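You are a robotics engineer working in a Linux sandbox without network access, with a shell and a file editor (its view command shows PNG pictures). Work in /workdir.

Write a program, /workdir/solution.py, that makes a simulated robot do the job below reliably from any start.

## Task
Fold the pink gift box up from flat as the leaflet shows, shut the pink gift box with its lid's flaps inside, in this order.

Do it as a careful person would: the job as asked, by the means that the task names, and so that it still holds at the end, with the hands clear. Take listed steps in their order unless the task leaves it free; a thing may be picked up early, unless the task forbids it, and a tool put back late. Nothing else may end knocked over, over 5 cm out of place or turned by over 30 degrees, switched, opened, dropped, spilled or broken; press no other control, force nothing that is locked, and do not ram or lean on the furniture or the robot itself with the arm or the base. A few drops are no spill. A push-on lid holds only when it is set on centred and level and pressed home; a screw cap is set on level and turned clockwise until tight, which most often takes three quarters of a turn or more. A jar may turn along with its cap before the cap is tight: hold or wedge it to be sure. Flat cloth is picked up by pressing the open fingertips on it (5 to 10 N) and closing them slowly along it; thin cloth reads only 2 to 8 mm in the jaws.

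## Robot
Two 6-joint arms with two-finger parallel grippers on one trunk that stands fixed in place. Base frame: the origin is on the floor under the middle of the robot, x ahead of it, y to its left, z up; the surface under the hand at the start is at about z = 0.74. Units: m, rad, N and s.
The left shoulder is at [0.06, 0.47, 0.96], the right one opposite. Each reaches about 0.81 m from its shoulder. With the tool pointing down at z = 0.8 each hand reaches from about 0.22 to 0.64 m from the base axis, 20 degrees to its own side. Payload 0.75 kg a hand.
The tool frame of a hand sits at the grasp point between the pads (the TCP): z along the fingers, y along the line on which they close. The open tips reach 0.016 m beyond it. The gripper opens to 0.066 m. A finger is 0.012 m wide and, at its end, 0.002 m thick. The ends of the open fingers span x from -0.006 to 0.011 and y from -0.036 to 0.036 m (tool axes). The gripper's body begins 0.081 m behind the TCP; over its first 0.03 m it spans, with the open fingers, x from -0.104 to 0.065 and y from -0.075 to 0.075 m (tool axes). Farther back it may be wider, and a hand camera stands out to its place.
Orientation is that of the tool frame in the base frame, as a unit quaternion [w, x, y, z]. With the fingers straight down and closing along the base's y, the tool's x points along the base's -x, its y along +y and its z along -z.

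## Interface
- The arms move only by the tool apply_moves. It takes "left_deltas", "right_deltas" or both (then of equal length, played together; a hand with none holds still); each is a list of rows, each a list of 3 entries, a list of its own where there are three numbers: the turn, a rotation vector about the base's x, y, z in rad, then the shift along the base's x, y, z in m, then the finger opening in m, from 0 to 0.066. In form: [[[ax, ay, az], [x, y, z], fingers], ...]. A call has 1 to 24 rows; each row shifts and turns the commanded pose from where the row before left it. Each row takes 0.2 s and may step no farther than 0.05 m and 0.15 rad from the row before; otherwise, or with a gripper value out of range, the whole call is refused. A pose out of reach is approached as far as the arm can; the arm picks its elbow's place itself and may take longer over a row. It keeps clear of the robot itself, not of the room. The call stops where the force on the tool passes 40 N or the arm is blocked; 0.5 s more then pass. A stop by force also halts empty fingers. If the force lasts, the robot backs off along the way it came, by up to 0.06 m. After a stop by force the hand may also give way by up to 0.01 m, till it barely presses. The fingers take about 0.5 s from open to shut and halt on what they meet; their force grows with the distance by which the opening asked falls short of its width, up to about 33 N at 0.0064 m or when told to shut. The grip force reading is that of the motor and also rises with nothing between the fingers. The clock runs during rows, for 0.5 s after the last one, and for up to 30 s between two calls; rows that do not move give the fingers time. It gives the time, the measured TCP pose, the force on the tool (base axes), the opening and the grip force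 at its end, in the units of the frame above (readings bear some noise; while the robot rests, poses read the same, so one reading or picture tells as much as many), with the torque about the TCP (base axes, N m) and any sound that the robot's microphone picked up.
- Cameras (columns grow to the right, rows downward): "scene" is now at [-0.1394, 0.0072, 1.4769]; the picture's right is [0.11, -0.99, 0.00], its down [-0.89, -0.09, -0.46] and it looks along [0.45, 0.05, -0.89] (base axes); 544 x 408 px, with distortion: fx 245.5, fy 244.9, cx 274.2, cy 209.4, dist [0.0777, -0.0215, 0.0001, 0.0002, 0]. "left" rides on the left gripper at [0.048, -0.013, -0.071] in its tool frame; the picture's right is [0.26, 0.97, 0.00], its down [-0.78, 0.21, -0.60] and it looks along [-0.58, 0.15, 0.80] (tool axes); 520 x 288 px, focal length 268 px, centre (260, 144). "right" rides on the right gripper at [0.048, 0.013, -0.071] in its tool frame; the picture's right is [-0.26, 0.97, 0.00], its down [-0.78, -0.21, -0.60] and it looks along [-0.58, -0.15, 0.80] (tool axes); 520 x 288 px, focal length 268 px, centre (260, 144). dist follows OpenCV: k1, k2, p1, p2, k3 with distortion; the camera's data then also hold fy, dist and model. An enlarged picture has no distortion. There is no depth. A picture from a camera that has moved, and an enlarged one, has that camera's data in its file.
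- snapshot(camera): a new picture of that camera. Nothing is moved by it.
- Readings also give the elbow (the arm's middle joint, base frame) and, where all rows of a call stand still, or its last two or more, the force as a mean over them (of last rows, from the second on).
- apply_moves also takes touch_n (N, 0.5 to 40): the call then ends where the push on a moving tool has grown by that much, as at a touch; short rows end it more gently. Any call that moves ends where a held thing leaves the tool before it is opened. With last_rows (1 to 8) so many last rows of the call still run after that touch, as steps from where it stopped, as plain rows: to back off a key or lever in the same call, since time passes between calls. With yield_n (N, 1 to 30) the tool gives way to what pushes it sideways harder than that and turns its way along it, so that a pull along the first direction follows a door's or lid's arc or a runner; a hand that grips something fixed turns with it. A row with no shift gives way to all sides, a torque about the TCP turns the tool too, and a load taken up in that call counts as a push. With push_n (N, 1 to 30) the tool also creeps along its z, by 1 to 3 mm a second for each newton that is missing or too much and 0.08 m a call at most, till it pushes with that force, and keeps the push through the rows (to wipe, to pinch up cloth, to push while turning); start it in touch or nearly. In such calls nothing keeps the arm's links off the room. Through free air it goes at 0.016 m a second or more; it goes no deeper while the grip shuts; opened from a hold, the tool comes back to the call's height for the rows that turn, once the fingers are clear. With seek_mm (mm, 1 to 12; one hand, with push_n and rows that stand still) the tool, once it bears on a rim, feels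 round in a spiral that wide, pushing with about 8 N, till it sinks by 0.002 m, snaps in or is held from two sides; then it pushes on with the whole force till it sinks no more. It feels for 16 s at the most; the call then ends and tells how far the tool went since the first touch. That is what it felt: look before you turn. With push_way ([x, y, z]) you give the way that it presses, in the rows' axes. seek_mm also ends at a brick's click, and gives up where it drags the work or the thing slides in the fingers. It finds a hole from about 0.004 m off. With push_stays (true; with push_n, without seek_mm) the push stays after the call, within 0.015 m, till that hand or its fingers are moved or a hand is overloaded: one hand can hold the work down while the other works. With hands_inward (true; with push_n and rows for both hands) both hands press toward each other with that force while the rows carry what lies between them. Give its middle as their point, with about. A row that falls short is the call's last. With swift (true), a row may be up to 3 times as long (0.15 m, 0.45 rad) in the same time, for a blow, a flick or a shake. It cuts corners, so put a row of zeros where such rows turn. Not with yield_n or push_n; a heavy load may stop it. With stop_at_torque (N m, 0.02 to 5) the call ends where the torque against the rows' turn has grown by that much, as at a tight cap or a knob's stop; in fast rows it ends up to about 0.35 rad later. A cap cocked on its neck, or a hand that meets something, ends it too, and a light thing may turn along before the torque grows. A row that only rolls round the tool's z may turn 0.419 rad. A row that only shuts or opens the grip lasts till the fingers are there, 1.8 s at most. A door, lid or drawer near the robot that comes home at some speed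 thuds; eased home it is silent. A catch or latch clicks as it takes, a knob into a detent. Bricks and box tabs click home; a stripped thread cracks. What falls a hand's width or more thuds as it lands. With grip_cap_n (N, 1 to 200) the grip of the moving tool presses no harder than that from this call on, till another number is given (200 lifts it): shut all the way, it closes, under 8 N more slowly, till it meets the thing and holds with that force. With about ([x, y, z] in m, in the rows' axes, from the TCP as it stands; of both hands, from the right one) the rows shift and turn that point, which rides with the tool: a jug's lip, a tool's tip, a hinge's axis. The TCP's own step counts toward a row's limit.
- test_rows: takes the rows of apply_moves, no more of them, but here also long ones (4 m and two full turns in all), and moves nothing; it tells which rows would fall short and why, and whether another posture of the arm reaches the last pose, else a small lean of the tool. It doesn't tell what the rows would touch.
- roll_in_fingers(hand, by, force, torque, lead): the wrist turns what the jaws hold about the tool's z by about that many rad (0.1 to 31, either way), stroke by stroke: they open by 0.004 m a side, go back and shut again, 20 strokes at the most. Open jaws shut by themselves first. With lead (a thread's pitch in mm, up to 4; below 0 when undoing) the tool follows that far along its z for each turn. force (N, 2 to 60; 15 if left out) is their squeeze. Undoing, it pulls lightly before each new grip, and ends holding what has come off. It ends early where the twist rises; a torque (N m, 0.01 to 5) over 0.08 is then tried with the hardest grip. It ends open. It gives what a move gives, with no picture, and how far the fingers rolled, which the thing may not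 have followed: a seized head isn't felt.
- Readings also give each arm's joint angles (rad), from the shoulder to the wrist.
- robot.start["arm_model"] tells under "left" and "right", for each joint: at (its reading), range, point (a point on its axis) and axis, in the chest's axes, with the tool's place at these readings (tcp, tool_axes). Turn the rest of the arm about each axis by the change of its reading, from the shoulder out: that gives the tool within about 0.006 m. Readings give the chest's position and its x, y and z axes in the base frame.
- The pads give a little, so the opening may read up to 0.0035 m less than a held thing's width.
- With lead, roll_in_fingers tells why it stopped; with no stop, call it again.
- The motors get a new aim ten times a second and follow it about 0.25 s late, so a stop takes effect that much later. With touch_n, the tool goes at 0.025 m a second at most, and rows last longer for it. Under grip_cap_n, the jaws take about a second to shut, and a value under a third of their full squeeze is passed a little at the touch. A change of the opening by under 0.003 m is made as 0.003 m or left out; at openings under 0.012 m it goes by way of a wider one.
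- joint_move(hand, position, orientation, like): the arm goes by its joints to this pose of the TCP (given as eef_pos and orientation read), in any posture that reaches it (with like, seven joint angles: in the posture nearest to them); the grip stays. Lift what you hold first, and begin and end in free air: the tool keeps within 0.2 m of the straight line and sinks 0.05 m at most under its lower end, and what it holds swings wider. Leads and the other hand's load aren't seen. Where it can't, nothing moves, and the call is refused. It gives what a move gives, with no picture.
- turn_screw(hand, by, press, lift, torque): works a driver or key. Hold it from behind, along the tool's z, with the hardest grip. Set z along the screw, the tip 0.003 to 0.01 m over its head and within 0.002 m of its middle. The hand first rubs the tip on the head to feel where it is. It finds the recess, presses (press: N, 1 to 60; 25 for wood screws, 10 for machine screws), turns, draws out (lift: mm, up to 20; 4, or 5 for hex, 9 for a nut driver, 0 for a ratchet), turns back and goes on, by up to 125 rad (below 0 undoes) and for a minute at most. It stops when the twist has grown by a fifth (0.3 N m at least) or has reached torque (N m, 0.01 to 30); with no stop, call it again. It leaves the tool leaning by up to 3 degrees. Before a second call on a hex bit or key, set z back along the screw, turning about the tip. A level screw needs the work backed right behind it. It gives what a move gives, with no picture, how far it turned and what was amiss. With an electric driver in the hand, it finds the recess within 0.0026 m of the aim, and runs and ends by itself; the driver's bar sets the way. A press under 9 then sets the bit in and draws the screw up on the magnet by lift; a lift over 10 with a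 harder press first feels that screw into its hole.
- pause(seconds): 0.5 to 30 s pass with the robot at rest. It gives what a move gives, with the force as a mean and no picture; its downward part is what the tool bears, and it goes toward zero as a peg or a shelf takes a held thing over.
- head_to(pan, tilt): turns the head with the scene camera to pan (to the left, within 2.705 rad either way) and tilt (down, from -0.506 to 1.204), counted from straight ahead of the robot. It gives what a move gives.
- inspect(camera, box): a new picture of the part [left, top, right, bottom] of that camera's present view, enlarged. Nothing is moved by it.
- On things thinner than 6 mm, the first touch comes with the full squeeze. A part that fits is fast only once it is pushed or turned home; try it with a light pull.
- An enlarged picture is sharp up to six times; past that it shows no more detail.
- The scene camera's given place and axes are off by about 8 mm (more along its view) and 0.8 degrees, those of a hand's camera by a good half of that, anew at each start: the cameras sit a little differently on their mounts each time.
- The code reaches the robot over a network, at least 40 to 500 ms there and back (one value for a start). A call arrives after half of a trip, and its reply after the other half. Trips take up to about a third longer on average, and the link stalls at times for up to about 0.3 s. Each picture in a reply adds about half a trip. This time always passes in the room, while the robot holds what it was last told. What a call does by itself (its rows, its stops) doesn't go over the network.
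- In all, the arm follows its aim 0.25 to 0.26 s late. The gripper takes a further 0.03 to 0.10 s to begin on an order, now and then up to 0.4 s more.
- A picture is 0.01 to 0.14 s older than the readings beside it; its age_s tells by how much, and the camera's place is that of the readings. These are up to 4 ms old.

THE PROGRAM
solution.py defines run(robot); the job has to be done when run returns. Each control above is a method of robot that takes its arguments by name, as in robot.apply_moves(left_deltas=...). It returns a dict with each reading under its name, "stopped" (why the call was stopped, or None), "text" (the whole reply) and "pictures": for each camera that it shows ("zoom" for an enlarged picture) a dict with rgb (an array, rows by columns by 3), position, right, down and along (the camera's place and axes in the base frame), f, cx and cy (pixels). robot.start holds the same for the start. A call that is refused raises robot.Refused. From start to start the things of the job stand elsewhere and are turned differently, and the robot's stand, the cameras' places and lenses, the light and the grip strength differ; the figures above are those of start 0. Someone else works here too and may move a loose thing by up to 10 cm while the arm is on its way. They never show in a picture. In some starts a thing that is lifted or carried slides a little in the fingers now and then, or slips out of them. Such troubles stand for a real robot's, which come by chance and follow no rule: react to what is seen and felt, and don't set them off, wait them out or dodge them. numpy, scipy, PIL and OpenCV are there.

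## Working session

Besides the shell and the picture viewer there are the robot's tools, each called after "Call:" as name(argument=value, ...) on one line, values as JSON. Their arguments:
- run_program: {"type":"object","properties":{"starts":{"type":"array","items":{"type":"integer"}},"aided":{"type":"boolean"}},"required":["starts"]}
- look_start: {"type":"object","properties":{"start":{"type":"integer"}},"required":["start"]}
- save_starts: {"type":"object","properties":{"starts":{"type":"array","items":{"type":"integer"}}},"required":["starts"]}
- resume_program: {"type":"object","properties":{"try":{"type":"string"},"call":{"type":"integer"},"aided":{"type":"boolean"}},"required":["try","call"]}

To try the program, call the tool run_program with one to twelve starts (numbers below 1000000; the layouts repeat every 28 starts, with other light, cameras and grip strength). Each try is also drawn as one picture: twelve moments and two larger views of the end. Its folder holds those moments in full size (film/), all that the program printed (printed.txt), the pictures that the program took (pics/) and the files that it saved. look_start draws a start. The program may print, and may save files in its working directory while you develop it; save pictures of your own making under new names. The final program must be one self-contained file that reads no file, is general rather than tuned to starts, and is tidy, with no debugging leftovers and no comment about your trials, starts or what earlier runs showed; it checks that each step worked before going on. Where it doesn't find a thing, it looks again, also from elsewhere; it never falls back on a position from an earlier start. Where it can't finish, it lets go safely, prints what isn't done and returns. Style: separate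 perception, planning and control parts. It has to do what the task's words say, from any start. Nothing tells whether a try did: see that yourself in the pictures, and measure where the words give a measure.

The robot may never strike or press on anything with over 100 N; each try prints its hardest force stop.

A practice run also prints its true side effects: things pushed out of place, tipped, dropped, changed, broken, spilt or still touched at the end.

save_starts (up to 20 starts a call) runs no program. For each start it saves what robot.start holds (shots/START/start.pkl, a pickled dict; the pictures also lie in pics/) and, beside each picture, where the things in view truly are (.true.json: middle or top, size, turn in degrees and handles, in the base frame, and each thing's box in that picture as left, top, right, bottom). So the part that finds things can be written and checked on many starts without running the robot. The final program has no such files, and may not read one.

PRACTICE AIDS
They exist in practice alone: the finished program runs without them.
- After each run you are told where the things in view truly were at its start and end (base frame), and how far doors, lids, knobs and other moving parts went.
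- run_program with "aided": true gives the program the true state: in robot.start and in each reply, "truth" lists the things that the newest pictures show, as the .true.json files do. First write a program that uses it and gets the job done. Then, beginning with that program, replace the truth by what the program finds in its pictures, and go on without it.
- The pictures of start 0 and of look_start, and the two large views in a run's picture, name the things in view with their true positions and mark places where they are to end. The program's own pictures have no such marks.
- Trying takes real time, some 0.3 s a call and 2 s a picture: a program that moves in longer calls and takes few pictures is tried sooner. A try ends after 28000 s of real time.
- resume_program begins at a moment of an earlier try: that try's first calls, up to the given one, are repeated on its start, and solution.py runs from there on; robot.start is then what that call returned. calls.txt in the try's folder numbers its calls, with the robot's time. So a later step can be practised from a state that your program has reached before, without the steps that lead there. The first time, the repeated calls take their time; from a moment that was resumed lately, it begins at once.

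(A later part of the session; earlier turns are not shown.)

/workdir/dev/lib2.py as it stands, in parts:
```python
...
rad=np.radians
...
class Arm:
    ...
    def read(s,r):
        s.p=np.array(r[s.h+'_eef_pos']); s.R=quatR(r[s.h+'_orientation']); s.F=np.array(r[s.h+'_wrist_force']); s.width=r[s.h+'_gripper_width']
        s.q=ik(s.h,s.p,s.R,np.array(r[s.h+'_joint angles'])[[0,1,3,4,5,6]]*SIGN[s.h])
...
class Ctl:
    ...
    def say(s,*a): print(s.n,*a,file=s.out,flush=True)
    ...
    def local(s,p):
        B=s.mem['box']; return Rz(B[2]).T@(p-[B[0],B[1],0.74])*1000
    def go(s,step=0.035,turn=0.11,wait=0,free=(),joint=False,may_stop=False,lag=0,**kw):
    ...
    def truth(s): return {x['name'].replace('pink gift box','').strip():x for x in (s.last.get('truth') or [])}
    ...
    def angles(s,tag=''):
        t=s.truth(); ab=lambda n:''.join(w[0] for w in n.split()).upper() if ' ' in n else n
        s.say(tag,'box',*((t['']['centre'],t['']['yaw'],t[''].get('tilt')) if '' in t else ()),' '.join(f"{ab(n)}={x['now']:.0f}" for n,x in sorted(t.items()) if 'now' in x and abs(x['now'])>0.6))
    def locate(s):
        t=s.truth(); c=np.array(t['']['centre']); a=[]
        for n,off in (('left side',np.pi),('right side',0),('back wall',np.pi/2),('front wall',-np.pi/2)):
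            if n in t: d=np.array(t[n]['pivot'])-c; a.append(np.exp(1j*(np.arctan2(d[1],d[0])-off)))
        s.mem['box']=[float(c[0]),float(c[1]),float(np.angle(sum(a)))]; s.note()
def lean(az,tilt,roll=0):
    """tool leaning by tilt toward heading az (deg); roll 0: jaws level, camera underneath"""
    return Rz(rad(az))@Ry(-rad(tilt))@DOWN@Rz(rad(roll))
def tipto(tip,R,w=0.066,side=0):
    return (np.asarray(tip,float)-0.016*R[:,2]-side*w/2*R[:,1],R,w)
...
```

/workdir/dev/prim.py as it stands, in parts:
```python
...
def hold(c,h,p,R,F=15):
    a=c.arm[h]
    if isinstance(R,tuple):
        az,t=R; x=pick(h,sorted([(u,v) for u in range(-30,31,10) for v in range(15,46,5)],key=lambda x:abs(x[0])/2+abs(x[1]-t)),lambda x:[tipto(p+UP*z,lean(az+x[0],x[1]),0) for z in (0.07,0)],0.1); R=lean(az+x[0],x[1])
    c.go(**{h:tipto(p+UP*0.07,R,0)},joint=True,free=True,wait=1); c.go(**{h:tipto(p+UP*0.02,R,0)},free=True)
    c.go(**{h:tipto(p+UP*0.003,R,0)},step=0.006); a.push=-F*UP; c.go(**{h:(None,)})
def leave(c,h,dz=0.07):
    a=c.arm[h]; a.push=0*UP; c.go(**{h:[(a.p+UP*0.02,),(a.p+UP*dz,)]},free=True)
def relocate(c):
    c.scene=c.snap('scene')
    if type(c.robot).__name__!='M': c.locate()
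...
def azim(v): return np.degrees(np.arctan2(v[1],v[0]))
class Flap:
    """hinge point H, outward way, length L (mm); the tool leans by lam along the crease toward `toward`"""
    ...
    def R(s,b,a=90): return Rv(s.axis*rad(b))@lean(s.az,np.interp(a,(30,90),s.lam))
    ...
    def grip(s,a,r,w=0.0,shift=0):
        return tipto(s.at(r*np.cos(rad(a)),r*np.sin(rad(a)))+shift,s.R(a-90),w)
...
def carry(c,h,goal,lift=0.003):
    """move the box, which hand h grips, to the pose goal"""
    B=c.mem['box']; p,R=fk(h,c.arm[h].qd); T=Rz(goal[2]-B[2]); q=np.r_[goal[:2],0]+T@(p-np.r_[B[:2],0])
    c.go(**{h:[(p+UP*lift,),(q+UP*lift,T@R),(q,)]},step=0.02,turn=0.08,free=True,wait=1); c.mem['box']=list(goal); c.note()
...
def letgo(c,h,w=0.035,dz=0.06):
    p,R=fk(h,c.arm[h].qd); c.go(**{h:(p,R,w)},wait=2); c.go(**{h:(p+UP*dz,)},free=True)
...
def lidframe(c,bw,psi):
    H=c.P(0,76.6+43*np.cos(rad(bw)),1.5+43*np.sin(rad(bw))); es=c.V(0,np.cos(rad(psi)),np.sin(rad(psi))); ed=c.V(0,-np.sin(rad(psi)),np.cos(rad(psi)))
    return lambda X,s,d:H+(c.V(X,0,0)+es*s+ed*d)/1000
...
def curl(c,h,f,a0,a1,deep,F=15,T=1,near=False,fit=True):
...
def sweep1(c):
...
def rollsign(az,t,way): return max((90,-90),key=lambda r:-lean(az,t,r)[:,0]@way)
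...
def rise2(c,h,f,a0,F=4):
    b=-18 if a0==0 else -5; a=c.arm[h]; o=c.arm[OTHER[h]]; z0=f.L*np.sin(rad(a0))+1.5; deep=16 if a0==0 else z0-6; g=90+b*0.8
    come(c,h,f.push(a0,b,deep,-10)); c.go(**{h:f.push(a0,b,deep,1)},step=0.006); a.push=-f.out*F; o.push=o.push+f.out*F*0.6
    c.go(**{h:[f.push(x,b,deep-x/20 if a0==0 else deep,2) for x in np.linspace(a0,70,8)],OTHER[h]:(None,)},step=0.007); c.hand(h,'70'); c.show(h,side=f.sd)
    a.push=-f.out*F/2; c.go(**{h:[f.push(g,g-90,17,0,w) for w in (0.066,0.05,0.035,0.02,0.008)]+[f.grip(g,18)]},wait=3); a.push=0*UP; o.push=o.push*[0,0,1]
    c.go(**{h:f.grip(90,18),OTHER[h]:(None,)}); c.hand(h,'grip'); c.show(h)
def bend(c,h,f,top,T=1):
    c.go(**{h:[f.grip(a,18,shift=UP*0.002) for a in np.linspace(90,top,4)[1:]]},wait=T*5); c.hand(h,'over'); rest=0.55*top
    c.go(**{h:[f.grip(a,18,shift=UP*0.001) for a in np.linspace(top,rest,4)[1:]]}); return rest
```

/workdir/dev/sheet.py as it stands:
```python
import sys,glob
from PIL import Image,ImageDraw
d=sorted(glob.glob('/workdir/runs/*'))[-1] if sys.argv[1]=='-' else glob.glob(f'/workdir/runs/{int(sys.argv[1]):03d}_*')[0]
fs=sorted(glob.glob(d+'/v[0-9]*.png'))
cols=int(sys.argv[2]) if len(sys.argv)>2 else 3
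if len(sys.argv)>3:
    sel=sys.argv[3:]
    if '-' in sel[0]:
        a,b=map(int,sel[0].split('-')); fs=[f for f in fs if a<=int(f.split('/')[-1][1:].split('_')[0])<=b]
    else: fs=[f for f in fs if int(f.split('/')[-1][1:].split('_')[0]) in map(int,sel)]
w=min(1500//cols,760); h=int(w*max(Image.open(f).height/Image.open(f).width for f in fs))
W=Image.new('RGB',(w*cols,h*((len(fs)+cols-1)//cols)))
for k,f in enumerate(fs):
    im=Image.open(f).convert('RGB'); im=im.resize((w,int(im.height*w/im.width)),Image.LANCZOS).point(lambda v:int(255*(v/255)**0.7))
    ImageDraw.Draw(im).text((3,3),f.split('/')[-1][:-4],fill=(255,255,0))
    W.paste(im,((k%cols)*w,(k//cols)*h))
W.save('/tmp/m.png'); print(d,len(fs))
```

```bash
cd /workdir; cat dev/prim.py
```

```text
def slack(h,poses):
    q=None; m=9
    for p,R,*_ in poses:
        if q is None: q=min((wrap(ik(h,p,R,np.array([0,0.4,1.6,a,b,0]))) for a,b in ((0,1),(0,-1),(2,1),(-2,1))),key=lambda q:3*(q[4]<0)+abs(q[3]))
        q=ik(h,p,R,q); m=min(m,(1.17-q[1])*2,q[2]-0.5,abs(q[4])-0.25,2.0-abs(q[4]),2.8-abs(q[3]),2.8-abs(q[5]))
    return m
def pick(h,cands,fn,enough=0.15):
    return max(cands,key=lambda x:min(enough,slack(h,fn(x))))
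def hold(c,h,p,R,F=15):
    a=c.arm[h]
    if isinstance(R,tuple):
        az,t=R; x=pick(h,sorted([(u,v) for u in range(-30,31,10) for v in range(15,46,5)],key=lambda x:abs(x[0])/2+abs(x[1]-t)),lambda x:[tipto(p+UP*z,lean(az+x[0],x[1]),0) for z in (0.07,0)],0.1); R=lean(az+x[0],x[1])
    c.go(**{h:tipto(p+UP*0.07,R,0)},joint=True,free=True,wait=1); c.go(**{h:tipto(p+UP*0.02,R,0)},free=True)
    c.go(**{h:tipto(p+UP*0.003,R,0)},step=0.006); a.push=-F*UP; c.go(**{h:(None,)})
def leave(c,h,dz=0.07):
    a=c.arm[h]; a.push=0*UP; c.go(**{h:[(a.p+UP*0.02,),(a.p+UP*dz,)]},free=True)
def relocate(c):
    c.scene=c.snap('scene')
    if type(c.robot).__name__!='M': c.locate()
def drag(c,goal):
    P=c.P; pts={'left':(-40,170),'right':(-40,-50)}; R={'left':lean(-70,20),'right':lean(70,25)}
    T=lambda z:{h:tipto(P(*pts[h],z),R[h],0) for h in HANDS}
    c.go(**T(60),joint=True,free=True,wait=1); c.go(**T(22),free=True); c.go(**T(6),step=0.006)
    for h in HANDS: c.arm[h].push=-9*UP
    c.go(**T(6)); off={h:c.arm[h].p-T(6)[h][0] for h in HANDS}; c.mem['box']=list(goal); extra={h:0*UP for h in HANDS}
    for k in range(3):
        c.go(**{h:(T(6)[h][0]+off[h]+extra[h],) for h in HANDS},step=0.012)
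        e={h:(T(6)[h][0]+off[h]-c.arm[h].p)*[1,1,0] for h in HANDS}; c.say('drag',*[e[h]*1000 for h in HANDS])
        if max(np.linalg.norm(v) for v in e.values())<0.004: break
        for h in HANDS: extra[h]=extra[h]+e[h]
    for h in HANDS: c.arm[h].push=0*UP
    c.go(**{h:(c.arm[h].p,) for h in HANDS}); c.go(**{h:(c.arm[h].p+UP*0.08,) for h in HANDS},free=True); relocate(c)

OTHER={'left':'right','right':'left'}
def azim(v): return np.degrees(np.arctan2(v[1],v[0]))
class Flap:
    """hinge point H, outward way, length L (mm); the tool leans by lam along the crease toward `toward`"""
    def __init__(s,H,out,L,toward,lam):
        s.H,s.out,s.L,s.lam,s.az=H,out,L,lam,azim(toward); s.axis=np.cross(out,UP); s.sd=np.sign(lean(s.az,0)[:,1]@out)
    def R(s,b,a=90): return Rv(s.axis*rad(b))@lean(s.az,np.interp(a,(30,90),s.lam))
    def fit(s,c,h,fn):
        want=s.lam
        def f(x): s.lam=x; return fn()
        s.lam=x=pick(h,sorted([(u,v) for u in range(0,51,5) for v in range(0,51,5) if abs(u-v)<=25],key=lambda x:abs(x[0]-want[0])+abs(x[1]-want[1])),f,0.1); c.say(h,'lean',x,'%.2f'%slack(h,f(x)))
    def at(s,u,z): return s.H+(s.out*u+UP*z)/1000
    def push(s,a,b,deep=12,bite=0,w=0.066,dz=0):
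        """outer finger's inner face on the flap at angle a, tool tilted by b"""
        A,B=rad(a),rad(min(b,a-90) if a-90>b else b)
        if a-90<b: u,z=s.L*np.cos(A)+deep*np.sin(B)+(1.5-bite)*np.cos(B),s.L*np.sin(A)-deep*np.cos(B)+(1.5-bite)*np.sin(B)
        else: u,z=(s.L-deep)*np.cos(A)+(1.5-bite)*np.sin(A),(s.L-deep)*np.sin(A)-(1.5-bite)*np.cos(A)
        return tipto(s.at(u,z+dz),s.R(b,a),w,s.sd)
    def grip(s,a,r,w=0.0,shift=0):
        return tipto(s.at(r*np.cos(rad(a)),r*np.sin(rad(a)))+shift,s.R(a-90),w)
def up(p,dz): return (p[0]+UP*dz,)+tuple(p[1:])
def come(c,h,pose,dz=0.06):
    c.go(**{h:up(pose,dz)},joint=True,free=True,wait=1); c.go(**{h:up(pose,0.012)},free=True); c.go(**{h:pose},step=0.012)

def carry(c,h,goal,lift=0.003):
    """move the box, which hand h grips, to the pose goal"""
    B=c.mem['box']; p,R=fk(h,c.arm[h].qd); T=Rz(goal[2]-B[2]); q=np.r_[goal[:2],0]+T@(p-np.r_[B[:2],0])
    c.go(**{h:[(p+UP*lift,),(q+UP*lift,T@R),(q,)]},step=0.02,turn=0.08,free=True,wait=1); c.mem['box']=list(goal); c.note()
def take(c,h,f,L):
    c.go(**{h:[f.push(a,b,d,bt) for a,b,d,bt in ((70,min(0,f.b/2),10,3),(80,min(0,f.b/4),10,3),(90,0,10,3),(105,0,10,3),(120,0,10,3))]},step=0.01); c.hand(h,'120')
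    c.go(**{h:[f.push(95,0,12,0),f.push(90,0,L-18,-2)]},step=0.012); c.hand(h,'90')
    c.go(**{h:[f.push(90,0,L-18,0,w) for w in (0.05,0.035,0.02,0.008)]+[f.grip(90,18)]},wait=3); c.show(h,'grip')
def overbend(c,h,f,T,top=135):
    c.go(**{h:[f.grip(a,18,shift=UP*0.002) for a in np.linspace(90,top,4)[1:]]},wait=T*5); c.hand(h,'over'); c.go(**{h:[f.grip(a,18,shift=UP*0.002) for a in ((top+85)/2,85)]})
def letgo(c,h,w=0.035,dz=0.06):
    p,R=fk(h,c.arm[h].qd); c.go(**{h:(p,R,w)},wait=2); c.go(**{h:(p+UP*dz,)},free=True)
def pair(c,Ym,X,L,dY=50,gam=56,T=3,goal=None,top=135,tl=33):
    P,V=c.P,c.V; g,p='right','left'
    hold(c,p,P(15,Ym+dY,3),(azim(V(0,-1,0)),33),13)
    near=Flap(P(-X,Ym-dY,1.5),V(-1,0,0),L,V(0,1,0),(15,20)); near.b=-18
    arc=lambda y:near.grip(90,18,shift=V(2*X*(1-np.cos(rad(y))),0,2*X*np.sin(rad(y)))/1000)
    near.fit(c,g,lambda:[near.push(a,b) for a,b in ((0,-18),(40,-18),(55,-15),(70,-10),(90,0),(120,0))]+[arc(gam),near.grip(top,18)])
    come(c,g,near.push(0,-18,13,-10))
    c.go(right=[near.push(0,-18,13,3)]+[near.push(a,-18,13-a/20,3) for a in (10,20,30,40,50,60)],step=0.007); c.hand(g,'60')
    take(c,g,near,L)
    leave(c,p); hold(c,p,P(X+L*0.55,Ym+dY*0.8,3),(azim(V(0,-1,0)),30),12)
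    c.go(right=[arc(y) for y in np.linspace(0,gam,7)[1:]],step=0.02,may_stop=True); c.show(g,'T'); c.zoom(P(0,Ym,50),0.3,'T'); c.call('pause',seconds=T)
    a=c.arm[p]; a.push=0*UP; c.go(left=[(a.p+UP*0.02+V(0.005,0,0),),(a.p+UP*0.08+V(0.01,0.03,0),)],free=True)
    c.go(right=[arc(y) for y in np.linspace(gam,0,7)[1:]],step=0.02)
    overbend(c,g,near,T,top); letgo(c,g); relocate(c); c.angles('near done')
    hold(c,g,P(-15,Ym-dY,3),(azim(V(0,1,0)),tl),13)
    far=Flap(P(X,Ym+dY,1.5),V(1,0,0),L,V(0,-1,0),(25,25)); far.b=0; a0=25; z0=lambda a:L*np.sin(rad(a))+1.5
    far.fit(c,p,lambda:[up(far.push(a0,0,8,-10),0.04),far.push(a0,0,8,-10),far.push(90,0),far.push(120,0),far.grip(top,18)])
    come(c,p,far.push(a0,0,z0(a0)-9,-10))
    c.go(left=[far.push(a,0,min(10,z0(a0)-9),4) for a in (a0,34,43,52,60)],step=0.007); c.hand(p,'60')
    take(c,p,far,L); leave(c,g); overbend(c,p,far,T,top)
    if goal: carry(c,p,goal)
    letgo(c,p); relocate(c); c.angles('far done')
def ear(c,h,sx,top=155,r=34,z=22,T=2,goal=None):
    P,V=c.P,c.V; sy=-1 if h=='right' else 1; sg=[1]
    def pose(al,w=0.0,dz=0,o=0):
        d=V(-sx*np.sin(rad(al)),sy*np.cos(rad(al)),0); n=V(sx*np.cos(rad(al)),sy*np.sin(rad(al)),0)
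        T=Rv(V(0,sx,0)*rad(9*np.sin(rad(al))**0.7))
        return tipto(P(sx*91.5,sy*73.2,dz)+T@(UP*z+d*r+n*o)/1000,T@frame(-UP,n*sg[0]),w)
    def f(x): sg[0]=x; return [pose(0,dz=50,o=7)]+[pose(al) for al in np.linspace(0,top,6)]
    x=max((1,-1),key=lambda x:min(0.1,slack(h,f(x)))+0.01*(f(x)[3][1][:,0]@V(0,-sy,0))); c.say('ear',x,'%.2f'%slack(h,f(x))); f(x)
    p=pose(0,0.05,o=7); q=wrap(min((ik(h,p[0],p[1],np.array([0,.4,1.6,0,1,0])),),key=lambda q:0))
    come(c,h,p,0.045); c.go(**{h:[pose(0,0.025,o=4),pose(0)]},wait=3); c.hand(h,'grip')
    c.go(**{h:[pose(al,dz=4) for al in np.linspace(0,top,9)]},turn=0.13,wait=T*5,may_stop=True); c.show(h); c.hand(h,'over')
    c.go(**{h:[pose(al,dz=2) for al in (130,105,85)]},turn=0.14)
    if goal: leave(c,OTHER[h]); carry(c,h,goal)
    letgo(c,h,0.03,0.05); c.hand(h,'off')
def wallgrip(c,h,X,Y,L,lam=20,r=18):
    P,V=c.P,c.V; f=Flap(P(X,Y,1.5),V(np.sign(X),0,0),L,V(0,1 if h=='right' else -1,0),(lam,lam))
    o=f.out*0.006; f.fit(c,h,lambda:[up(f.grip(90,r,shift=o),0.05),f.grip(90,r)])
    come(c,h,f.grip(90,r,0.05,o),0.045); c.go(**{h:[f.grip(90,r,0.025,o/2),f.grip(90,r)]},wait=3); c.show(h,'wall')
def front(c,X0=-10,lift=0.065):
    P,V=c.P,c.V; h='right'; g='left'
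    f=Flap(P(X0,-76.6,1.5),V(0,-1,0),91,V(1,0,0),(0,0)); p0,R0=fk(g,c.arm[g].qd)
    inner=lambda y,z,b,w=0.0:tipto(f.at(-y,z-1.5),f.R(b),w,-f.sd)
    tilt=lambda k:(p0+UP*lift*k+V(0.183-np.sqrt(0.183**2-(lift*k)**2),0,0),)
    come(c,h,inner(-110,15,-52),0.05); c.go(left=[tilt(0.5),tilt(1)],step=0.02); c.hand(h,'lifted')
    c.go(right=inner(-73,15,-52),step=0.015); c.go(right=[inner(-71,30,-52),inner(-66,42,-50)],left=[tilt(0.6),tilt(0)],step=0.012); c.hand(h,'down')
    c.go(right=[inner(-74*np.cos(rad(a)),74*np.sin(rad(a)),b) for a,b in ((45,-50),(60,-45),(75,-40),(90,-35))],step=0.015); c.hand(h,'90')
    def over(ph,b,w=None,rho=30):
        y,z=3+rho*np.sin(rad(ph))+1.5*-np.cos(rad(ph)),45+rho*np.cos(rad(ph))+1.5*np.sin(rad(ph))
        return inner(y,z,b,(y+1.5)/np.cos(rad(b))/1000 if w is None else w)
    c.go(right=[over(25,-30,0.02),over(50,-25,0.045),over(70,-25,0.055),over(90,-25,0.055)],step=0.012); c.hand(h,'flat'); c.zoom(P(0,-50,20),0.17)
    c.go(right=[over(105,-25),over(120,-20),over(135,-13)],step=0.007); c.hand(h,'135'); c.show(h)
    c.go(right=[over(150,-6),over(165,0),over(180,0,rho=26)],step=0.007,wait=2); c.hand(h,'180'); c.show(h)
    c.go(right=(None,None,0),wait=4); c.hand(h,'shut'); c.show(h)

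def lidflap(c,top=120,X0=-55):
    P,V=c.P,c.V; h='left'; L=35
    hold(c,'right',P(15,190,3),(azim(V(0,1,0)),25),13)
    f=Flap(P(X0,262.7,1.5),V(0,1,0),L,V(1,0,0),(0,0)); f.b=-18
    come(c,h,f.push(0,-18,13,-10))
    c.go(left=[f.push(0,-18,13,3)]+[f.push(a,-18,13-a/20,3) for a in (10,20,30,40,50,60)],step=0.007); c.hand(h,'60')
    take(c,h,f,L); leave(c,'right'); overbend(c,h,f,2,top)
def lidframe(c,bw,psi):
    H=c.P(0,76.6+43*np.cos(rad(bw)),1.5+43*np.sin(rad(bw))); es=c.V(0,np.cos(rad(psi)),np.sin(rad(psi))); ed=c.V(0,-np.sin(rad(psi)),np.cos(rad(psi)))
    return lambda X,s,d:H+(c.V(X,0,0)+es*s+ed*d)/1000
def raise_lid(c,X0=-55,T=8):
    P,V=c.P,c.V
    hold(c,'right',P(15,-15,3),(azim(V(0,1,0)),35),13)
    def pose(bw,lam,f,w=0.0):
        fl=Flap(lidframe(c,bw,bw+lam)(X0,143.1,0),V(0,1,0),35,V(1,0,0),(0,0)); return fl.grip(bw+lam+f,18,w)
    c.go(left=[pose(*x) for x in ((0,10,75),(8,20,62),(25,23,45),(45,24,28),(62,24,20),(82,24,14))],step=0.025,wait=T*5); c.hand('right','bw'); c.show('left')
    c.go(left=[pose(*x) for x in ((65,42,14),(45,60,14),(32,75,14))],step=0.015,wait=5); c.hand('right','lam'); c.show('left')
    c.go(left=pose(45,42,25)); c.go(left=pose(45,42,25,0.066),wait=2); a=c.arm['left']; c.go(left=(a.p-a.R[:,2]*0.05,),free=True); c.hand('right','off'); leave(c,'right')
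def frontgrip(c,h):
    f=Flap(c.P(0,-73.2,1.5),c.V(0,-1,0),43,c.V(1,0,0),(0,0)); come(c,h,f.grip(90,18,0.045),0.045); c.go(**{h:f.grip(90,18)},wait=3)
def corner(c,sx,bw,psi,al,w=0.066,back=0,d=17):
    L=lidframe(c,bw,psi); W=L(sx*(88.5+d*np.cos(rad(al))),112,d); j=unit(L(-sx,1,0)-L(0,0,0))
    D=c.V(-sx*0.62,0.2,-0.76); z=unit(D-j*(D@j)); R=frame(z,j*-sx*c.mem.get('flip',1))
    return W+j*w/2-z*(0.016+back),R,w
def shut(c,bw0,psi0):
    S={'left':-1,'right':1}; both=lambda *a,**k:{h:corner(c,S[h],*a,**k) for h in HANDS}; many=lambda L:{h:[corner(c,S[h],*x) for x in L] for h in HANDS}
    c.go(**both(bw0,psi0,60,back=0.06),joint=True,free=True,wait=1); c.go(**both(bw0,psi0,60,back=0.015),free=True)
    c.go(**both(bw0,psi0,100),step=0.006)
    for h in HANDS: c.arm[h].push=c.V(-S[h]*4,0,0)
    c.go(**both(bw0,psi0,100),wait=1); c.zoom(c.P(0,0,70),0.2,'in'); [c.show(h) for h in HANDS]
    for L in (((65,105),(80,120)),((88,132),(90,142)),((90,150),(90,158))):
        c.go(**many([x+(100,) for x in L]),step=0.012); c.zoom(c.P(0,0,70),0.2,str(L[-1]))
    c.go(**many([(90,158,100,w) for w in (0.058,0.05,0.043,0.038)]),wait=2); c.zoom(c.P(0,0,70),0.2,'flap'); [c.show(h) for h in HANDS]
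    c.go(**many([(90,psi,100,0.038) for psi in (163,168,172)]),step=0.006,may_stop=True); c.zoom(c.P(0,0,70),0.2,'down')
    for h in HANDS: c.arm[h].push=0*UP
    c.go(**many([(90,172,70,0.05,0.01),(90,172,70,0.05,0.07)]),free=True); c.zoom(c.P(0,0,70),0.2,'off')
def bwof(psi): return np.interp(psi,(0,60,130,160,180),(0,30,60,77,90))
def lidat(c,psi): return lidframe(c,bwof(psi),psi)
def sweep_lid(c,end=126):
    P,V=c.P,c.V; az=azim(V(0,-1,0))
    def flank(psi,t,deep,X,gap=0):
        R=lean(az,t); return tipto(lidat(c,psi)(X,144.6+gap,-1.5)+(R[:,2]*deep+R[:,0]*6)/1000,R,0)
    def face(psi,t,s,X):
        R=lean(az,t); return tipto(lidat(c,psi)(X,s,-1.5)+R[:,0]*0.006,R,0)
    come(c,'left',flank(0,40,20,-72,28),0.05); c.go(left=[flank(0,40,20,-72,-2)],step=0.012)
    c.go(left=[flank(15,45,22,-72,-2),flank(30,55,26,-66,-2),flank(45,62,32,-58)],step=0.02); c.zoom(P(0,100,70),0.25,'45')
    c.go(left=[face(60,62,110,-50),face(80,58,106,-40),face(100,48,102,-35)],step=0.02); c.zoom(P(0,100,70),0.25,'100')
    c.go(left=[face(115,40,100,-35),face(end,30,100,-35)],step=0.015); c.zoom(P(0,50,70),0.2,'end'); c.show('left')
def clamp(c,psi,tilt,w,t=30,X=-35,s=100,up=0):
    R=Rv(c.V(0,-np.cos(rad(psi)),-np.sin(rad(psi)))*rad(tilt)*-1)@lean(azim(c.V(0,-1,0)),t)
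    sd=np.sign(R[:,1]@c.V(1,0,0))
    return tipto(lidat(c,psi)(X,s,-1.5-up)+R[:,0]*0.004,R,w,sd)
def wingtip(c,psi,X,s=92,d=22,out=12,t=25):
    R=Ry(0)@Rv(c.V(0,1,0)*rad(out))@lean(azim(c.V(0,1,0)),t)
    return tipto(lidat(c,psi)(X,s,d),R,0)
def rise(c,h,f,a0,F=4):
    """outer finger raises the flap from a0 and the jaws take it"""
    b=-18 if a0==0 else -5; a=c.arm[h]; z0=f.L*np.sin(rad(a0))+1.5; deep=16 if a0==0 else z0-8
    come(c,h,f.push(a0,b,deep,-10)); c.go(**{h:f.push(a0,b,deep,1)},step=0.006); a.push=-f.out*F
    c.go(**{h:[f.push(x,b,min(deep,13) if a0 else deep-x/20,2) for x in np.linspace(a0,70,8)]},step=0.007); c.hand(h,'70'); c.show(h,side=f.sd)
    a.push=-f.out*F/2; c.go(**{h:[f.push(75,-15,17,0,w) for w in (0.066,0.05,0.035,0.02,0.008)]+[f.grip(75,18)]},wait=3); a.push=0*UP
    c.go(**{h:f.grip(90,18)}); c.hand(h,'grip'); c.show(h)
def crease(c,h,f,T=3,r=18,low=178):
    a=c.arm[h]
    def tip(al,b,w): A=rad(al); return tipto(f.at(r*np.cos(A)+1.5*np.sin(A),r*np.sin(A)-1.5*np.cos(A)),f.R(b),w,f.sd)
    c.go(**{h:[f.grip(x,r,shift=UP*0.002) for x in (105,120,135)]},wait=1); c.hand(h,'135'); c.show(h)
    a.push=-5*UP; c.go(**{h:[tip(138,43,0.006),tip(140,36,0.013),tip(143,22,0.018),tip(146,8,0.025),tip(150,0,0.03)]},turn=0.07); c.hand(h,'open'); c.show(h,side=f.sd)
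    a.push=-10*UP; c.go(**{h:[tip(165,-3,0.03),tip(low,-5,0.03)]},step=0.004,wait=5*T); c.hand(h,'flat'); c.show(h,side=f.sd); a.push=0*UP
    c.go(**{h:[tip(x,-5,0.04) for x in (150,125,100)]+[up(tip(80,0,0.045),0.003),up(tip(80,0,0.045),0.06)]},step=0.02,free=True); c.hand(h,'off')
def pair2(c,Ym,X,L,dY,finish,gam=56,T=2,tl=22):
    P,V=c.P,c.V; g,p='right','left'
    hold(c,p,P(15,Ym+dY,3),(azim(V(0,-1,0)),33),13)
    near=Flap(P(-X,Ym-dY,1.5),V(-1,0,0),L,V(0,1,0),(15,20))
    arc=lambda y:near.grip(90,18,shift=V(2*X*(1-np.cos(rad(y))),0,2*X*np.sin(rad(y)))/1000)
    near.fit(c,g,lambda:[near.push(a,b) for a,b in ((0,-18),(40,-18),(70,-15),(90,0))]+[arc(gam),near.grip(135,18)])
    rise(c,g,near,0)
    leave(c,p); hold(c,p,P(X+L*0.55,Ym+dY*0.8,3),(azim(V(0,-1,0)),30),12)
    c.go(right=[arc(y) for y in np.linspace(0,gam,7)[1:]],step=0.02,may_stop=True); c.show(g,'T'); c.call('pause',seconds=T)
    a=c.arm[p]; a.push=0*UP; c.go(left=[(a.p+UP*0.02+V(0.005,0,0),),(a.p+UP*0.08+V(0.01,0.03,0),)],free=True)
    c.go(right=[arc(y) for y in np.linspace(gam,0,7)[1:]],step=0.02)
    finish(c,g,near); relocate(c); c.angles('near done')
    hold(c,g,P(-15,Ym-dY,3),(azim(V(0,1,0)),tl),13)
    far=Flap(P(X,Ym+dY,1.5),V(1,0,0),L,V(0,-1,0),(25,25)); a0=25
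    far.fit(c,p,lambda:[up(far.push(a0,-5,8,-10),0.04),far.push(a0,-5,8,-10),far.push(70,-15),far.push(90,0)]+[far.grip(x,18) for x in (105,115,125,135)])
    rise(c,p,far,a0); leave(c,g); finish(c,p,far); relocate(c); c.angles('far done')
def curlgeo(f,a0,deep):
    pt=lambda a,r:np.array([r*np.cos(rad(a))+1.5*np.sin(rad(a)),r*np.sin(rad(a))-1.5*np.cos(rad(a))-1.5])
    E=pt(a0,f.L); u=E[0]-np.sqrt(66**2+deep**2-E[1]**2)
    deep0=deep
    def bw(a):
        deep=np.interp(a,(a0,100),(deep0,deep0-3))
        D=pt(a,f.L)-[u,0]; n=np.linalg.norm(D); b=np.degrees(np.arctan2(D[1],D[0])-np.arcsin(min(1,deep/n)))
        if a<=90+b: return b,np.sqrt(n*n-deep*deep)
        D=pt(a,f.L-deep)-[u,0]; return np.degrees(np.arctan2(D[1],D[0])),np.linalg.norm(D)
    def pose(a,w=None,du=0,dz=0):
        b,ww=bw(a); return tipto(f.at(u+du,1.5+dz),f.R(b,a),(ww if w is None else w)/1000,-f.sd)
    return bw,pose
def curl(c,h,f,a0,a1,deep,F=15,T=1,near=False,fit=True):
    a=c.arm[h]; bw,pose=curlgeo(f,a0,deep); As=np.linspace(a0,a1,int((a1-a0)/10)+1)
    if fit: f.fit(c,h,lambda:[pose(a0,du=10,dz=40)]+[pose(x) for x in As])
    if near: c.go(**{h:pose(a0,du=10,dz=10)},step=0.02,free=True)
    else: come(c,h,pose(a0,du=10,dz=6),0.05)
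    c.go(**{h:[pose(a0,du=-3,dz=4),pose(a0,du=-3)]},step=0.006); a.push=-F*UP; c.go(**{h:pose(a0,du=-3)},wait=1); c.go(**{h:pose(a0,62.5,-3)},wait=1); c.hand(h,'pin')
    way=[pose(x,min(62.5,bw(x)[1]-3),-3) for x in As]; k=len(way)//2
    c.go(**{h:way[:k]},lag=1,turn=0.07); c.hand(h,'%d'%As[k-1]); c.go(**{h:way[k:]},wait=5*T,lag=1,turn=0.07); c.hand(h,'%d'%a1); c.show(h,side=-f.sd)
    rest=0.65*(a1-25); a.push=-4*UP; c.go(**{h:[pose(x,du=-3,dz=1) for x in np.linspace(a1,max(a0,rest-10),8)]},lag=2,turn=0.14); a.push=0*UP
    c.go(**{h:pose(max(a0,rest-10),66,3,8)},step=0.01,lag=2); c.hand(h,'rest'); return rest
def pair3(c,Ym,X,L,dY,gam=56,T=2):
    P,V=c.P,c.V; g,p='right','left'
    near=Flap(P(-X,Ym-dY,1.5),V(-1,0,0),L,V(0,1,0),(15,20))
    arc=lambda y:near.grip(90,18,shift=V(2*X*(1-np.cos(rad(y))),0,2*X*np.sin(rad(y)))/1000)
    rest=curl(c,g,near,0,125,16); relocate(c); assert type(c.robot).__name__=='M' or c.truth()['left lid wing']['now']>45; near.H=P(-X,Ym-dY,1.5)
    c.go(right=[near.grip(80,18,0.05),near.grip(80,18)],wait=3); c.go(right=near.grip(90,18)); c.hand(g,'grip')
    hold(c,p,P(X+L*0.55,Ym+dY*0.8,3),(azim(V(0,-1,0)),30),12)
    c.go(right=[arc(y) for y in np.linspace(0,gam,7)[1:]],step=0.02,may_stop=True); c.call('pause',seconds=T)
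    a=c.arm[p]; a.push=0*UP; c.go(left=[(a.p+UP*0.02+V(0.005,0,0),),(a.p+UP*0.08+V(0.01,0.03,0),)],free=True)
    c.go(right=[arc(y) for y in np.linspace(gam,0,7)[1:]],step=0.02); c.go(right=near.grip(75,18)); c.go(right=near.grip(75,18,0.066),wait=2); relocate(c); near.H=P(-X,Ym-dY,1.5); c.angles('arc')
    curl(c,g,near,62,178,11,near=True,fit=False); leave(c,g); c.go(right=tipto(P(-40,Ym-170,130),lean(90,20)),joint=True); relocate(c)
    far=Flap(P(X,Ym+dY,1.5),V(1,0,0),L,V(0,-1,0),(25,25))
    curl(c,p,far,25,125,11); relocate(c); far.H=P(X,Ym+dY,1.5); curl(c,p,far,66,178,11,near=True,fit=False); leave(c,p); relocate(c)

def wallhold(c,X=10):
    hold(c,'right',c.P(X,-58,42),lean(azim(c.V(0,1,0)),50,180),13)
def sweep1(c):
    P,V=c.P,c.V; az=azim(V(0,-1,0)); L=lambda bw,psi:lidframe(c,bw,psi)
    def flank(bw,psi,t,deep,X,gap=0):
        R=lean(az,t); return tipto(L(bw,psi)(X,144.6+gap,-1.5)+(R[:,2]*deep+R[:,0]*6)/1000,R,0)
    def face(bw,psi,t,s,X=-62):
        R=lean(az,t); return tipto(L(bw,psi)(X,s,-1.5)+R[:,0]*0.006,R,0)
    come(c,'left',flank(0,0,40,20,-72,28),0.05); c.go(left=[flank(0,0,40,20,-72,-2)],step=0.012)
    c.go(left=[flank(12,15,45,22,-72,-2),flank(22,30,55,26,-66,-2),flank(30,45,62,32,-62)],step=0.02); c.zoom(P(0,100,70),0.25,'45')
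    c.go(left=[face(40,60,62,115),face(55,80,58,118),face(66,100,50,121)],step=0.02); c.zoom(P(0,100,70),0.25,'100')
    c.go(left=[face(76,115,45,124),face(84,130,42,126)],step=0.015,wait=5); c.zoom(P(0,50,70),0.2,'end'); c.show('left')
    c.go(left=[face(66,100,50,115),face(45,70,62,112),face(30,45,62,112)],step=0.03); a=c.arm['left']; c.go(left=(a.p+V(0,0.05,0),),free=True); c.zoom(P(0,100,70),0.25,'free')
def rollsign(az,t,way): return max((90,-90),key=lambda r:-lean(az,t,r)[:,0]@way)
def pusher(c,bw,psi,t,w=0.0,s=52,off=0):
    az=azim(c.V(0,-1,0)); R=lean(az,t,rollsign(az,t,c.V(1,0,0)))
    return tipto(lidframe(c,bw,psi)(0,s,-2.5-off),R,w,np.sign(R[2,1]))
def tuck(c,psi,f,s0=120,r=20,off=0,w=None):
    D=np.array([143.1+r*np.cos(rad(f))+1.5*np.sin(rad(f))-s0,r*np.sin(rad(f))-1.5*np.cos(rad(f))+1.5]); t=np.degrees(np.arctan2(D[1],D[0]))-(180-psi)
    az=azim(c.V(0,1,0)); R=lean(az,t,rollsign(az,t,c.V(1,0,0)))
    return tipto(lidframe(c,90,psi)(0,s0,-1.5-off),R,np.linalg.norm(D)/1000 if w is None else w,np.sign(R[:,1]@c.V(0,1,0)))

def rise2(c,h,f,a0,F=4):
    b=-18 if a0==0 else -5; a=c.arm[h]; o=c.arm[OTHER[h]]; z0=f.L*np.sin(rad(a0))+1.5; deep=16 if a0==0 else z0-6; g=90+b*0.8
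    come(c,h,f.push(a0,b,deep,-10)); c.go(**{h:f.push(a0,b,deep,1)},step=0.006); a.push=-f.out*F; o.push=o.push+f.out*F*0.6
    c.go(**{h:[f.push(x,b,deep-x/20 if a0==0 else deep,2) for x in np.linspace(a0,70,8)],OTHER[h]:(None,)},step=0.007); c.hand(h,'70'); c.show(h,side=f.sd)
    a.push=-f.out*F/2; c.go(**{h:[f.push(g,g-90,17,0,w) for w in (0.066,0.05,0.035,0.02,0.008)]+[f.grip(g,18)]},wait=3); a.push=0*UP; o.push=o.push*[0,0,1]
    c.go(**{h:f.grip(90,18),OTHER[h]:(None,)}); c.hand(h,'grip'); c.show(h)
def bend(c,h,f,top,T=1):
    c.go(**{h:[f.grip(a,18,shift=UP*0.002) for a in np.linspace(90,top,4)[1:]]},wait=T*5); c.hand(h,'over'); rest=0.55*top
    c.go(**{h:[f.grip(a,18,shift=UP*0.001) for a in np.linspace(top,rest,4)[1:]]}); return rest
```

Call:
resume_program(try="runs/042_start0", call=297, aided=true)

```text
start 0: the program ran to its end; ended at 561 s after 78 calls; force stops 0; side effects: none; picture: runs/044_start0/film.png
truly, at the start (base frame, m): pink gift box middle [0.471, 0.002, 0.741], turned -1.0 degrees; pink gift box left front ear middle [0.356, -0.096, 0.741], turned to -0.0 degrees (shut 90.0, open 0.0); pink gift box inner wall middle [0.468, -0.146, 0.741], turned to 0.0 degrees (shut 90.0, open 0.0); pink gift box wall top middle [0.468, -0.122, 0.741], turned to -0.0 degrees (shut 90.0, open 0.0); pink gift box left back ear middle [0.36, 0.102, 0.741], turned to 0.0 degrees (shut 90.0, open 0.0); pink gift box front wall middle [0.469, -0.097, 0.741], turned to -0.0 degrees (shut 90.0, open 0.0); pink gift box left lid wing middle [0.372, 0.198, 0.741], turned to 0.0 degrees (shut 90.0, open 0.0); pink gift box left side middle [0.358, 0.004, 0.741], turned to 0.0 degrees (shut 90.0, open 0.0); pink gift box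 back wall middle [0.473, 0.1, 0.741], turned to -0.0 degrees (shut 90.0, open 0.0); pink gift box lid middle [0.475, 0.193, 0.741], turned to 0.0 degrees (shut 90.0, open 0.0); pink gift box right front ear middle [0.582, -0.101, 0.741], turned to -0.0 degrees (shut 90.0, open 0.0); pink gift box lid flap middle [0.477, 0.281, 0.741], turned to 0.0 degrees (shut 90.0, open 0.0); pink gift box right side middle [0.584, -0.001, 0.741], turned to 0.0 degrees (shut 90.0, open 0.0); pink gift box right back ear middle [0.586, 0.097, 0.741], turned to 0.0 degrees (shut 90.0, open 0.0); pink gift box right lid wing middle [0.579, 0.193, 0.741], turned to 0.0 degrees (shut 90.0, open 0.0); leaflet middle [0.743, -0.09, 0.873], turned -89.0 degrees
truly, at the end (base frame, m): pink gift box middle [0.381, -0.195, 0.741], turned 16.0 degrees; pink gift box left back ear middle [0.294, -0.14, 0.763], turned to 79.9 degrees (shut 90.0, open 0.0); pink gift box back wall middle [0.353, -0.101, 0.744], turned to 6.3 degrees (shut 90.0, open 0.0); pink gift box left side middle [0.293, -0.221, 0.763], turned to 88.9 degrees (shut 90.0, open 0.0); pink gift box right back ear middle [0.425, -0.103, 0.763], turned to 84.5 degrees (shut 90.0, open 0.0); pink gift box lid flap middle [0.309, 0.049, 0.814], turned to 65.4 degrees (shut 90.0, open 0.0); pink gift box inner wall middle [0.401, -0.262, 0.764], turned to 91.0 degrees (shut 90.0, open 0.0); pink gift box wall top middle [0.402, -0.265, 0.785], turned to 88.0 degrees (shut 90.0, open 0.0); pink gift box right side middle [0.469, -0.169, 0.763], turned to 89.0 degrees (shut 90.0, open 0.0); pink gift box lid middle [0.328, -0.016, 0.771], turned to 14.3 degrees (shut 90.0, open 0.0); pink gift box left lid wing middle [0.248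, -0.043, 0.788], turned to 96.3 degrees (shut 90.0, open 0.0); pink gift box right lid wing middle [0.418, 0.008, 0.787], turned to 70.1 degrees (shut 90.0, open 0.0); leaflet middle [0.743, -0.09, 0.873], turned -89.0 degrees
truly, parts that move: pink gift box left front ear turns from 90 (shut) to 0 (open) degrees: -0 at the start, -0 to -0 on the way, -0 at the end; pink gift box inner wall turns from 90 (shut) to 0 (open) degrees: 0 at the start, 0 to 91 on the way, 91 at the end; pink gift box wall top turns from 90 (shut) to 0 (open) degrees: -0 at the start, -0 to 88.1 on the way, 88 at the end; pink gift box left back ear turns from 90 (shut) to 0 (open) degrees: 0 at the start, 0 to 80.3 on the way, 79.9 at the end; pink gift box front wall turns from 90 (shut) to 0 (open) degrees: -0 at the start, -0 to 89.3 on the way, 89.3 at the end; pink gift box left lid wing turns from 90 (shut) to 0 (open) degrees: 0 at the start, 0 to 96.6 on the way, 96.3 at the end; pink gift box left side turns from 90 (shut) to 0 (open) degrees: 0 at the start, 0 to 89.5 on the way, 88.9 at the end; pink gift box back wall turns from 90 (shut) to 0 (open) degrees: -0 at the start, -0.6 to 24.2 on the way, 6.3 at the end
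```

```bash
cd /workdir; dev/o; python3 dev/sheet.py - 4
```

```text
302 left lean (25, 15) 0.16
308 70 box [0.424, -0.179, 0.742] 5.0 0 LBE=80 LLW=97 lid=1 LF=1 RBE=85 RLW=65
308 l tip [102.1 225.9 22.8] err [4.2 3.8 -1.4] rot [-0.1 -0. 0.7] F [7.1 1.2 -7.9] w 65.9 
311 grip box [0.424, -0.182, 0.742] 5.0 0 LBE=80 LLW=96 LF=1 RBE=85 RLW=92
311 l tip [89. 218.8 22.2] err [2.3 -2.7 2.6] rot [-1. 0.4 0.1] F [16.4 -13.8 -5.1] w 2.0 
316 over box [0.327, -0.152, 0.742] -7.0 1 LBE=80 LLW=96 lid=-1 LF=2 RBE=85 RLW=130
319 left lean (25, 10) 0.21
324 pin box [0.378, -0.15, 0.742] 0.0 0 LBE=80 LLW=96 LF=1 RBE=85 RLW=78
326 114 box [0.374, -0.15, 0.742] 1.0 0 LBE=80 LLW=96 LF=1 RBE=85 RLW=103
328 178 box [0.369, -0.153, 0.742] 3.0 0 LBE=79 LLW=96 LF=1 RBE=85 RLW=99
328 l tip [40.3 203.1 4.5] err [3.7 0. 1.8] rot [0.7 -1.6 1.2] F [-3.8 3.1 15.5] w 20.7 
331 rest box [0.358, -0.16, 0.742] 6.0 0 LBE=79 LLW=96 LF=1 RBE=85 RLW=70
337 [0.355, -0.09, 0.026846601440205696]
347 70 box [0.36, -0.09, 0.742] 3.0 0 LBE=79 LLW=96 LF=73 RLW=70
347 l tip [-60.9 269.8 19.] err [-2.6 -0.4 -3.6] rot [-0.3 0.5 0.1] F [-1.1 5.2 -11.9] w 65.9 
350 grip box [0.365, -0.093, 0.742] 4.0 0 LBE=79 LLW=96 LF=90 RLW=70
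350 l tip [-61.9 261.3 20.6] err [-3.4 -1.2 1.1] rot [-0.9 1.7 1.7] F [-5. 9.7 8.3] w 2.1 
356 r tip [6.5 -60.5 37.3] err [-3.4 -2.4 -7.5] rot [-0.8 0.4 -0.3] F [4.2 1.9 7.8] w 0.0 
358 over box [0.348, -0.101, 0.742] 0.0 1 LBE=79 LLW=96 LF=123 RLW=70
362 [0.347, -0.101, 0.0043856837049013955]
368 45 box [0.363, -0.154, 0.764] 1.0 17 BW=2 LBE=79 LLW=96 lid=2 LF=66 RBE=85 RLW=70
370 100 box [0.369, -0.176, 0.763] 6.0 17 BW=22 LBE=80 LLW=96 lid=21 LF=66 RBE=85 RLW=70
372 end box [0.38, -0.197, 0.759] 18.0 13 BW=24 LBE=80 LLW=96 lid=41 LF=65 RLW=70
372 l tip [-82.1 -0.7 128.5] err [-18.9 -6.2 -9.5] rot [-1.3 2.8 -3.1] F [-6. 9.7 1.7] w 0.0 
375 free box [0.381, -0.195, 0.741] 16.0 0 BW=6 LBE=80 LLW=96 lid=14 LF=65 RBE=84 RLW=70
/workdir/runs/044_start0 14
```

View /tmp/m.png

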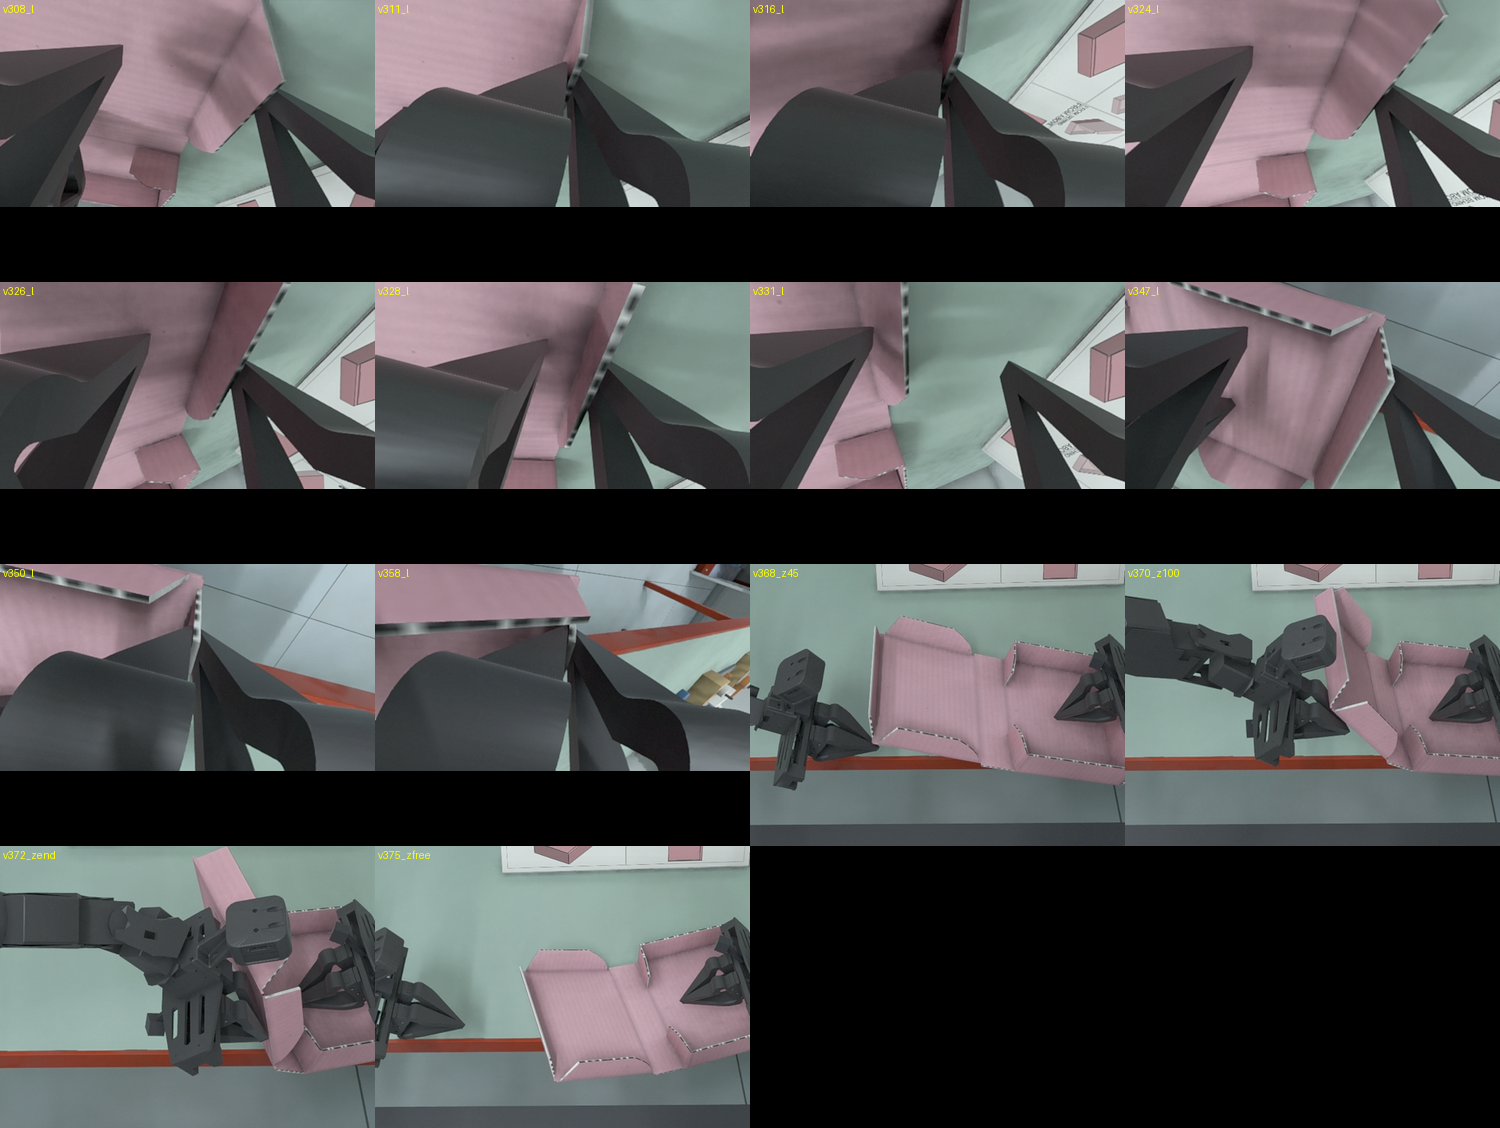

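```bash
cd /workdir; python3 - <<'E'
import re
s=open('dev/prim.py').read()
# drop obsolete helpers
for n in ('lidflap','raise_lid','frontgrip','corner','shut','bwof','lidat','sweep_lid','clamp','wingtip','rise','crease','pair2','pair3'):
    s=re.sub(r'(?m)^def %s\(.*\n(?:[ \t]+.*\n)*'%n,'',s)
s+='''
def straddle(c,bw,psi,w=None,s0=28,r0=28,off=0,X=0,tmax=68):
    U=lidframe(c,bw,psi)(X,s0,-2.5-off); Lo=c.P(X,76.6+r0*np.cos(rad(bw))+2*np.sin(rad(bw)),1.5+r0*np.sin(rad(bw))-2*np.cos(rad(bw)))
    D=c.local(U)-c.local(Lo); t=min(tmax,np.degrees(np.arctan2(D[2],-D[1]))); az=azim(c.V(0,-1,0)); R=lean(az,t,rollsign(az,t,c.V(1,0,0)))
    return tipto(U,R,np.linalg.norm(D)/1000 if w is None else w,np.sign(R[2,1]))
def now(c,n,d): return d if type(c.robot).__name__=='M' else c.truth().get(n,{'now':d})['now']
'''
open('dev/prim.py','w').write(s)
E
cat > dev/e22.py <<'E'
def main(c):
    P,V=c.P,c.V; c.locate(); p='left'; g='right'; W=lambda Y:Flap(P(87,Y,1.5),V(1,0,0),35,V(0,-1,0),(25,15))
    far=W(222); c.go(left=[far.grip(115,18),far.grip(65,18)]); c.go(left=far.grip(65,18,0.066),wait=2); relocate(c); c.angles('open')
    far=W(215); curl(c,p,far,62,178,10,F=18,near=True); relocate(c); assert now(c,'right lid wing',90)>85; far=W(215); leave(c,g); c.go(right=tipto(P(-40,30,130),lean(90,20)),joint=True)
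    c.go(left=[far.grip(92,18,0.05),far.grip(92,18)],wait=3); carry(c,p,(0.352,-0.09,0)); letgo(c,p); relocate(c); c.say(c.mem['box'])
    hold(c,g,P(15,180,3),(azim(V(0,1,0)),35),13)
    f=Flap(P(-58,262.7,1.5),V(0,1,0),35,V(1,0,0),(0,0)); rise2(c,p,f,0); bend(c,p,f,110); letgo(c,p,0.05); leave(c,g); relocate(c); c.say(c.mem['box'])
    hold(c,g,P(10,-15,3),lean(azim(V(0,1,0)),40,180),13)
    sweep1(c); leave(c,g); relocate(c); c.angles('rest')
E
dev/b e22 044 311; tail -5 /tmp/mock/out.txt
```

```text
['312 ValueError: left limit [-0.7  1.2  0.5 -0.3  1.4  0.9] at [506.6  51.6 771.8]'] 2 lines t=0 {'left': [0, 9], 'right': [0, 9]} near singular: []
312 ValueError: left limit [-0.7  1.2  0.5 -0.3  1.4  0.9] at [506.6  51.6 771.8]
314  box [0.424, -0.182, 0.742] 5.0 0 IW=91 LBE=80 LLW=96 LS=90 LF=1 RBE=85 RFE=90 RLW=92 RS=89 WT=88
```

```bash
cd /workdir; sed -i 's/c.go(left=\[far.grip(115,18),far.grip(65,18)\]); c.go(left=far.grip(65,18,0.066),wait=2)/c.go(left=[far.grip(115,18),far.grip(90,18)]); c.go(left=far.grip(90,22,0.066),wait=2)/' dev/e22.py; dev/b e22 044 311; tail -3 /tmp/mock/out.txt
```

```text
ok 20 lines t=80 {'left': [0.569, 0.347], 'right': [0.534, 0.474]} near singular: []
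370  l tip [-93.7  -1.4 147.3] err [-30.2  -6.5   8.9] rot [-3.4  4.1 -3.5] F [ 16.4 -13.8  -5.1] w 0.0 
373 free box [0.424, -0.182, 0.742] 5.0 0 IW=91 LBE=80 LLW=96 LS=90 LF=1 RBE=85 RFE=90 RLW=92 RS=89 WT=88
375 rest box [0.424, -0.182, 0.742] 5.0 0 IW=91 LBE=80 LLW=96 LS=90 LF=1 RBE=85 RFE=90 RLW=92 RS=89 WT=88
```

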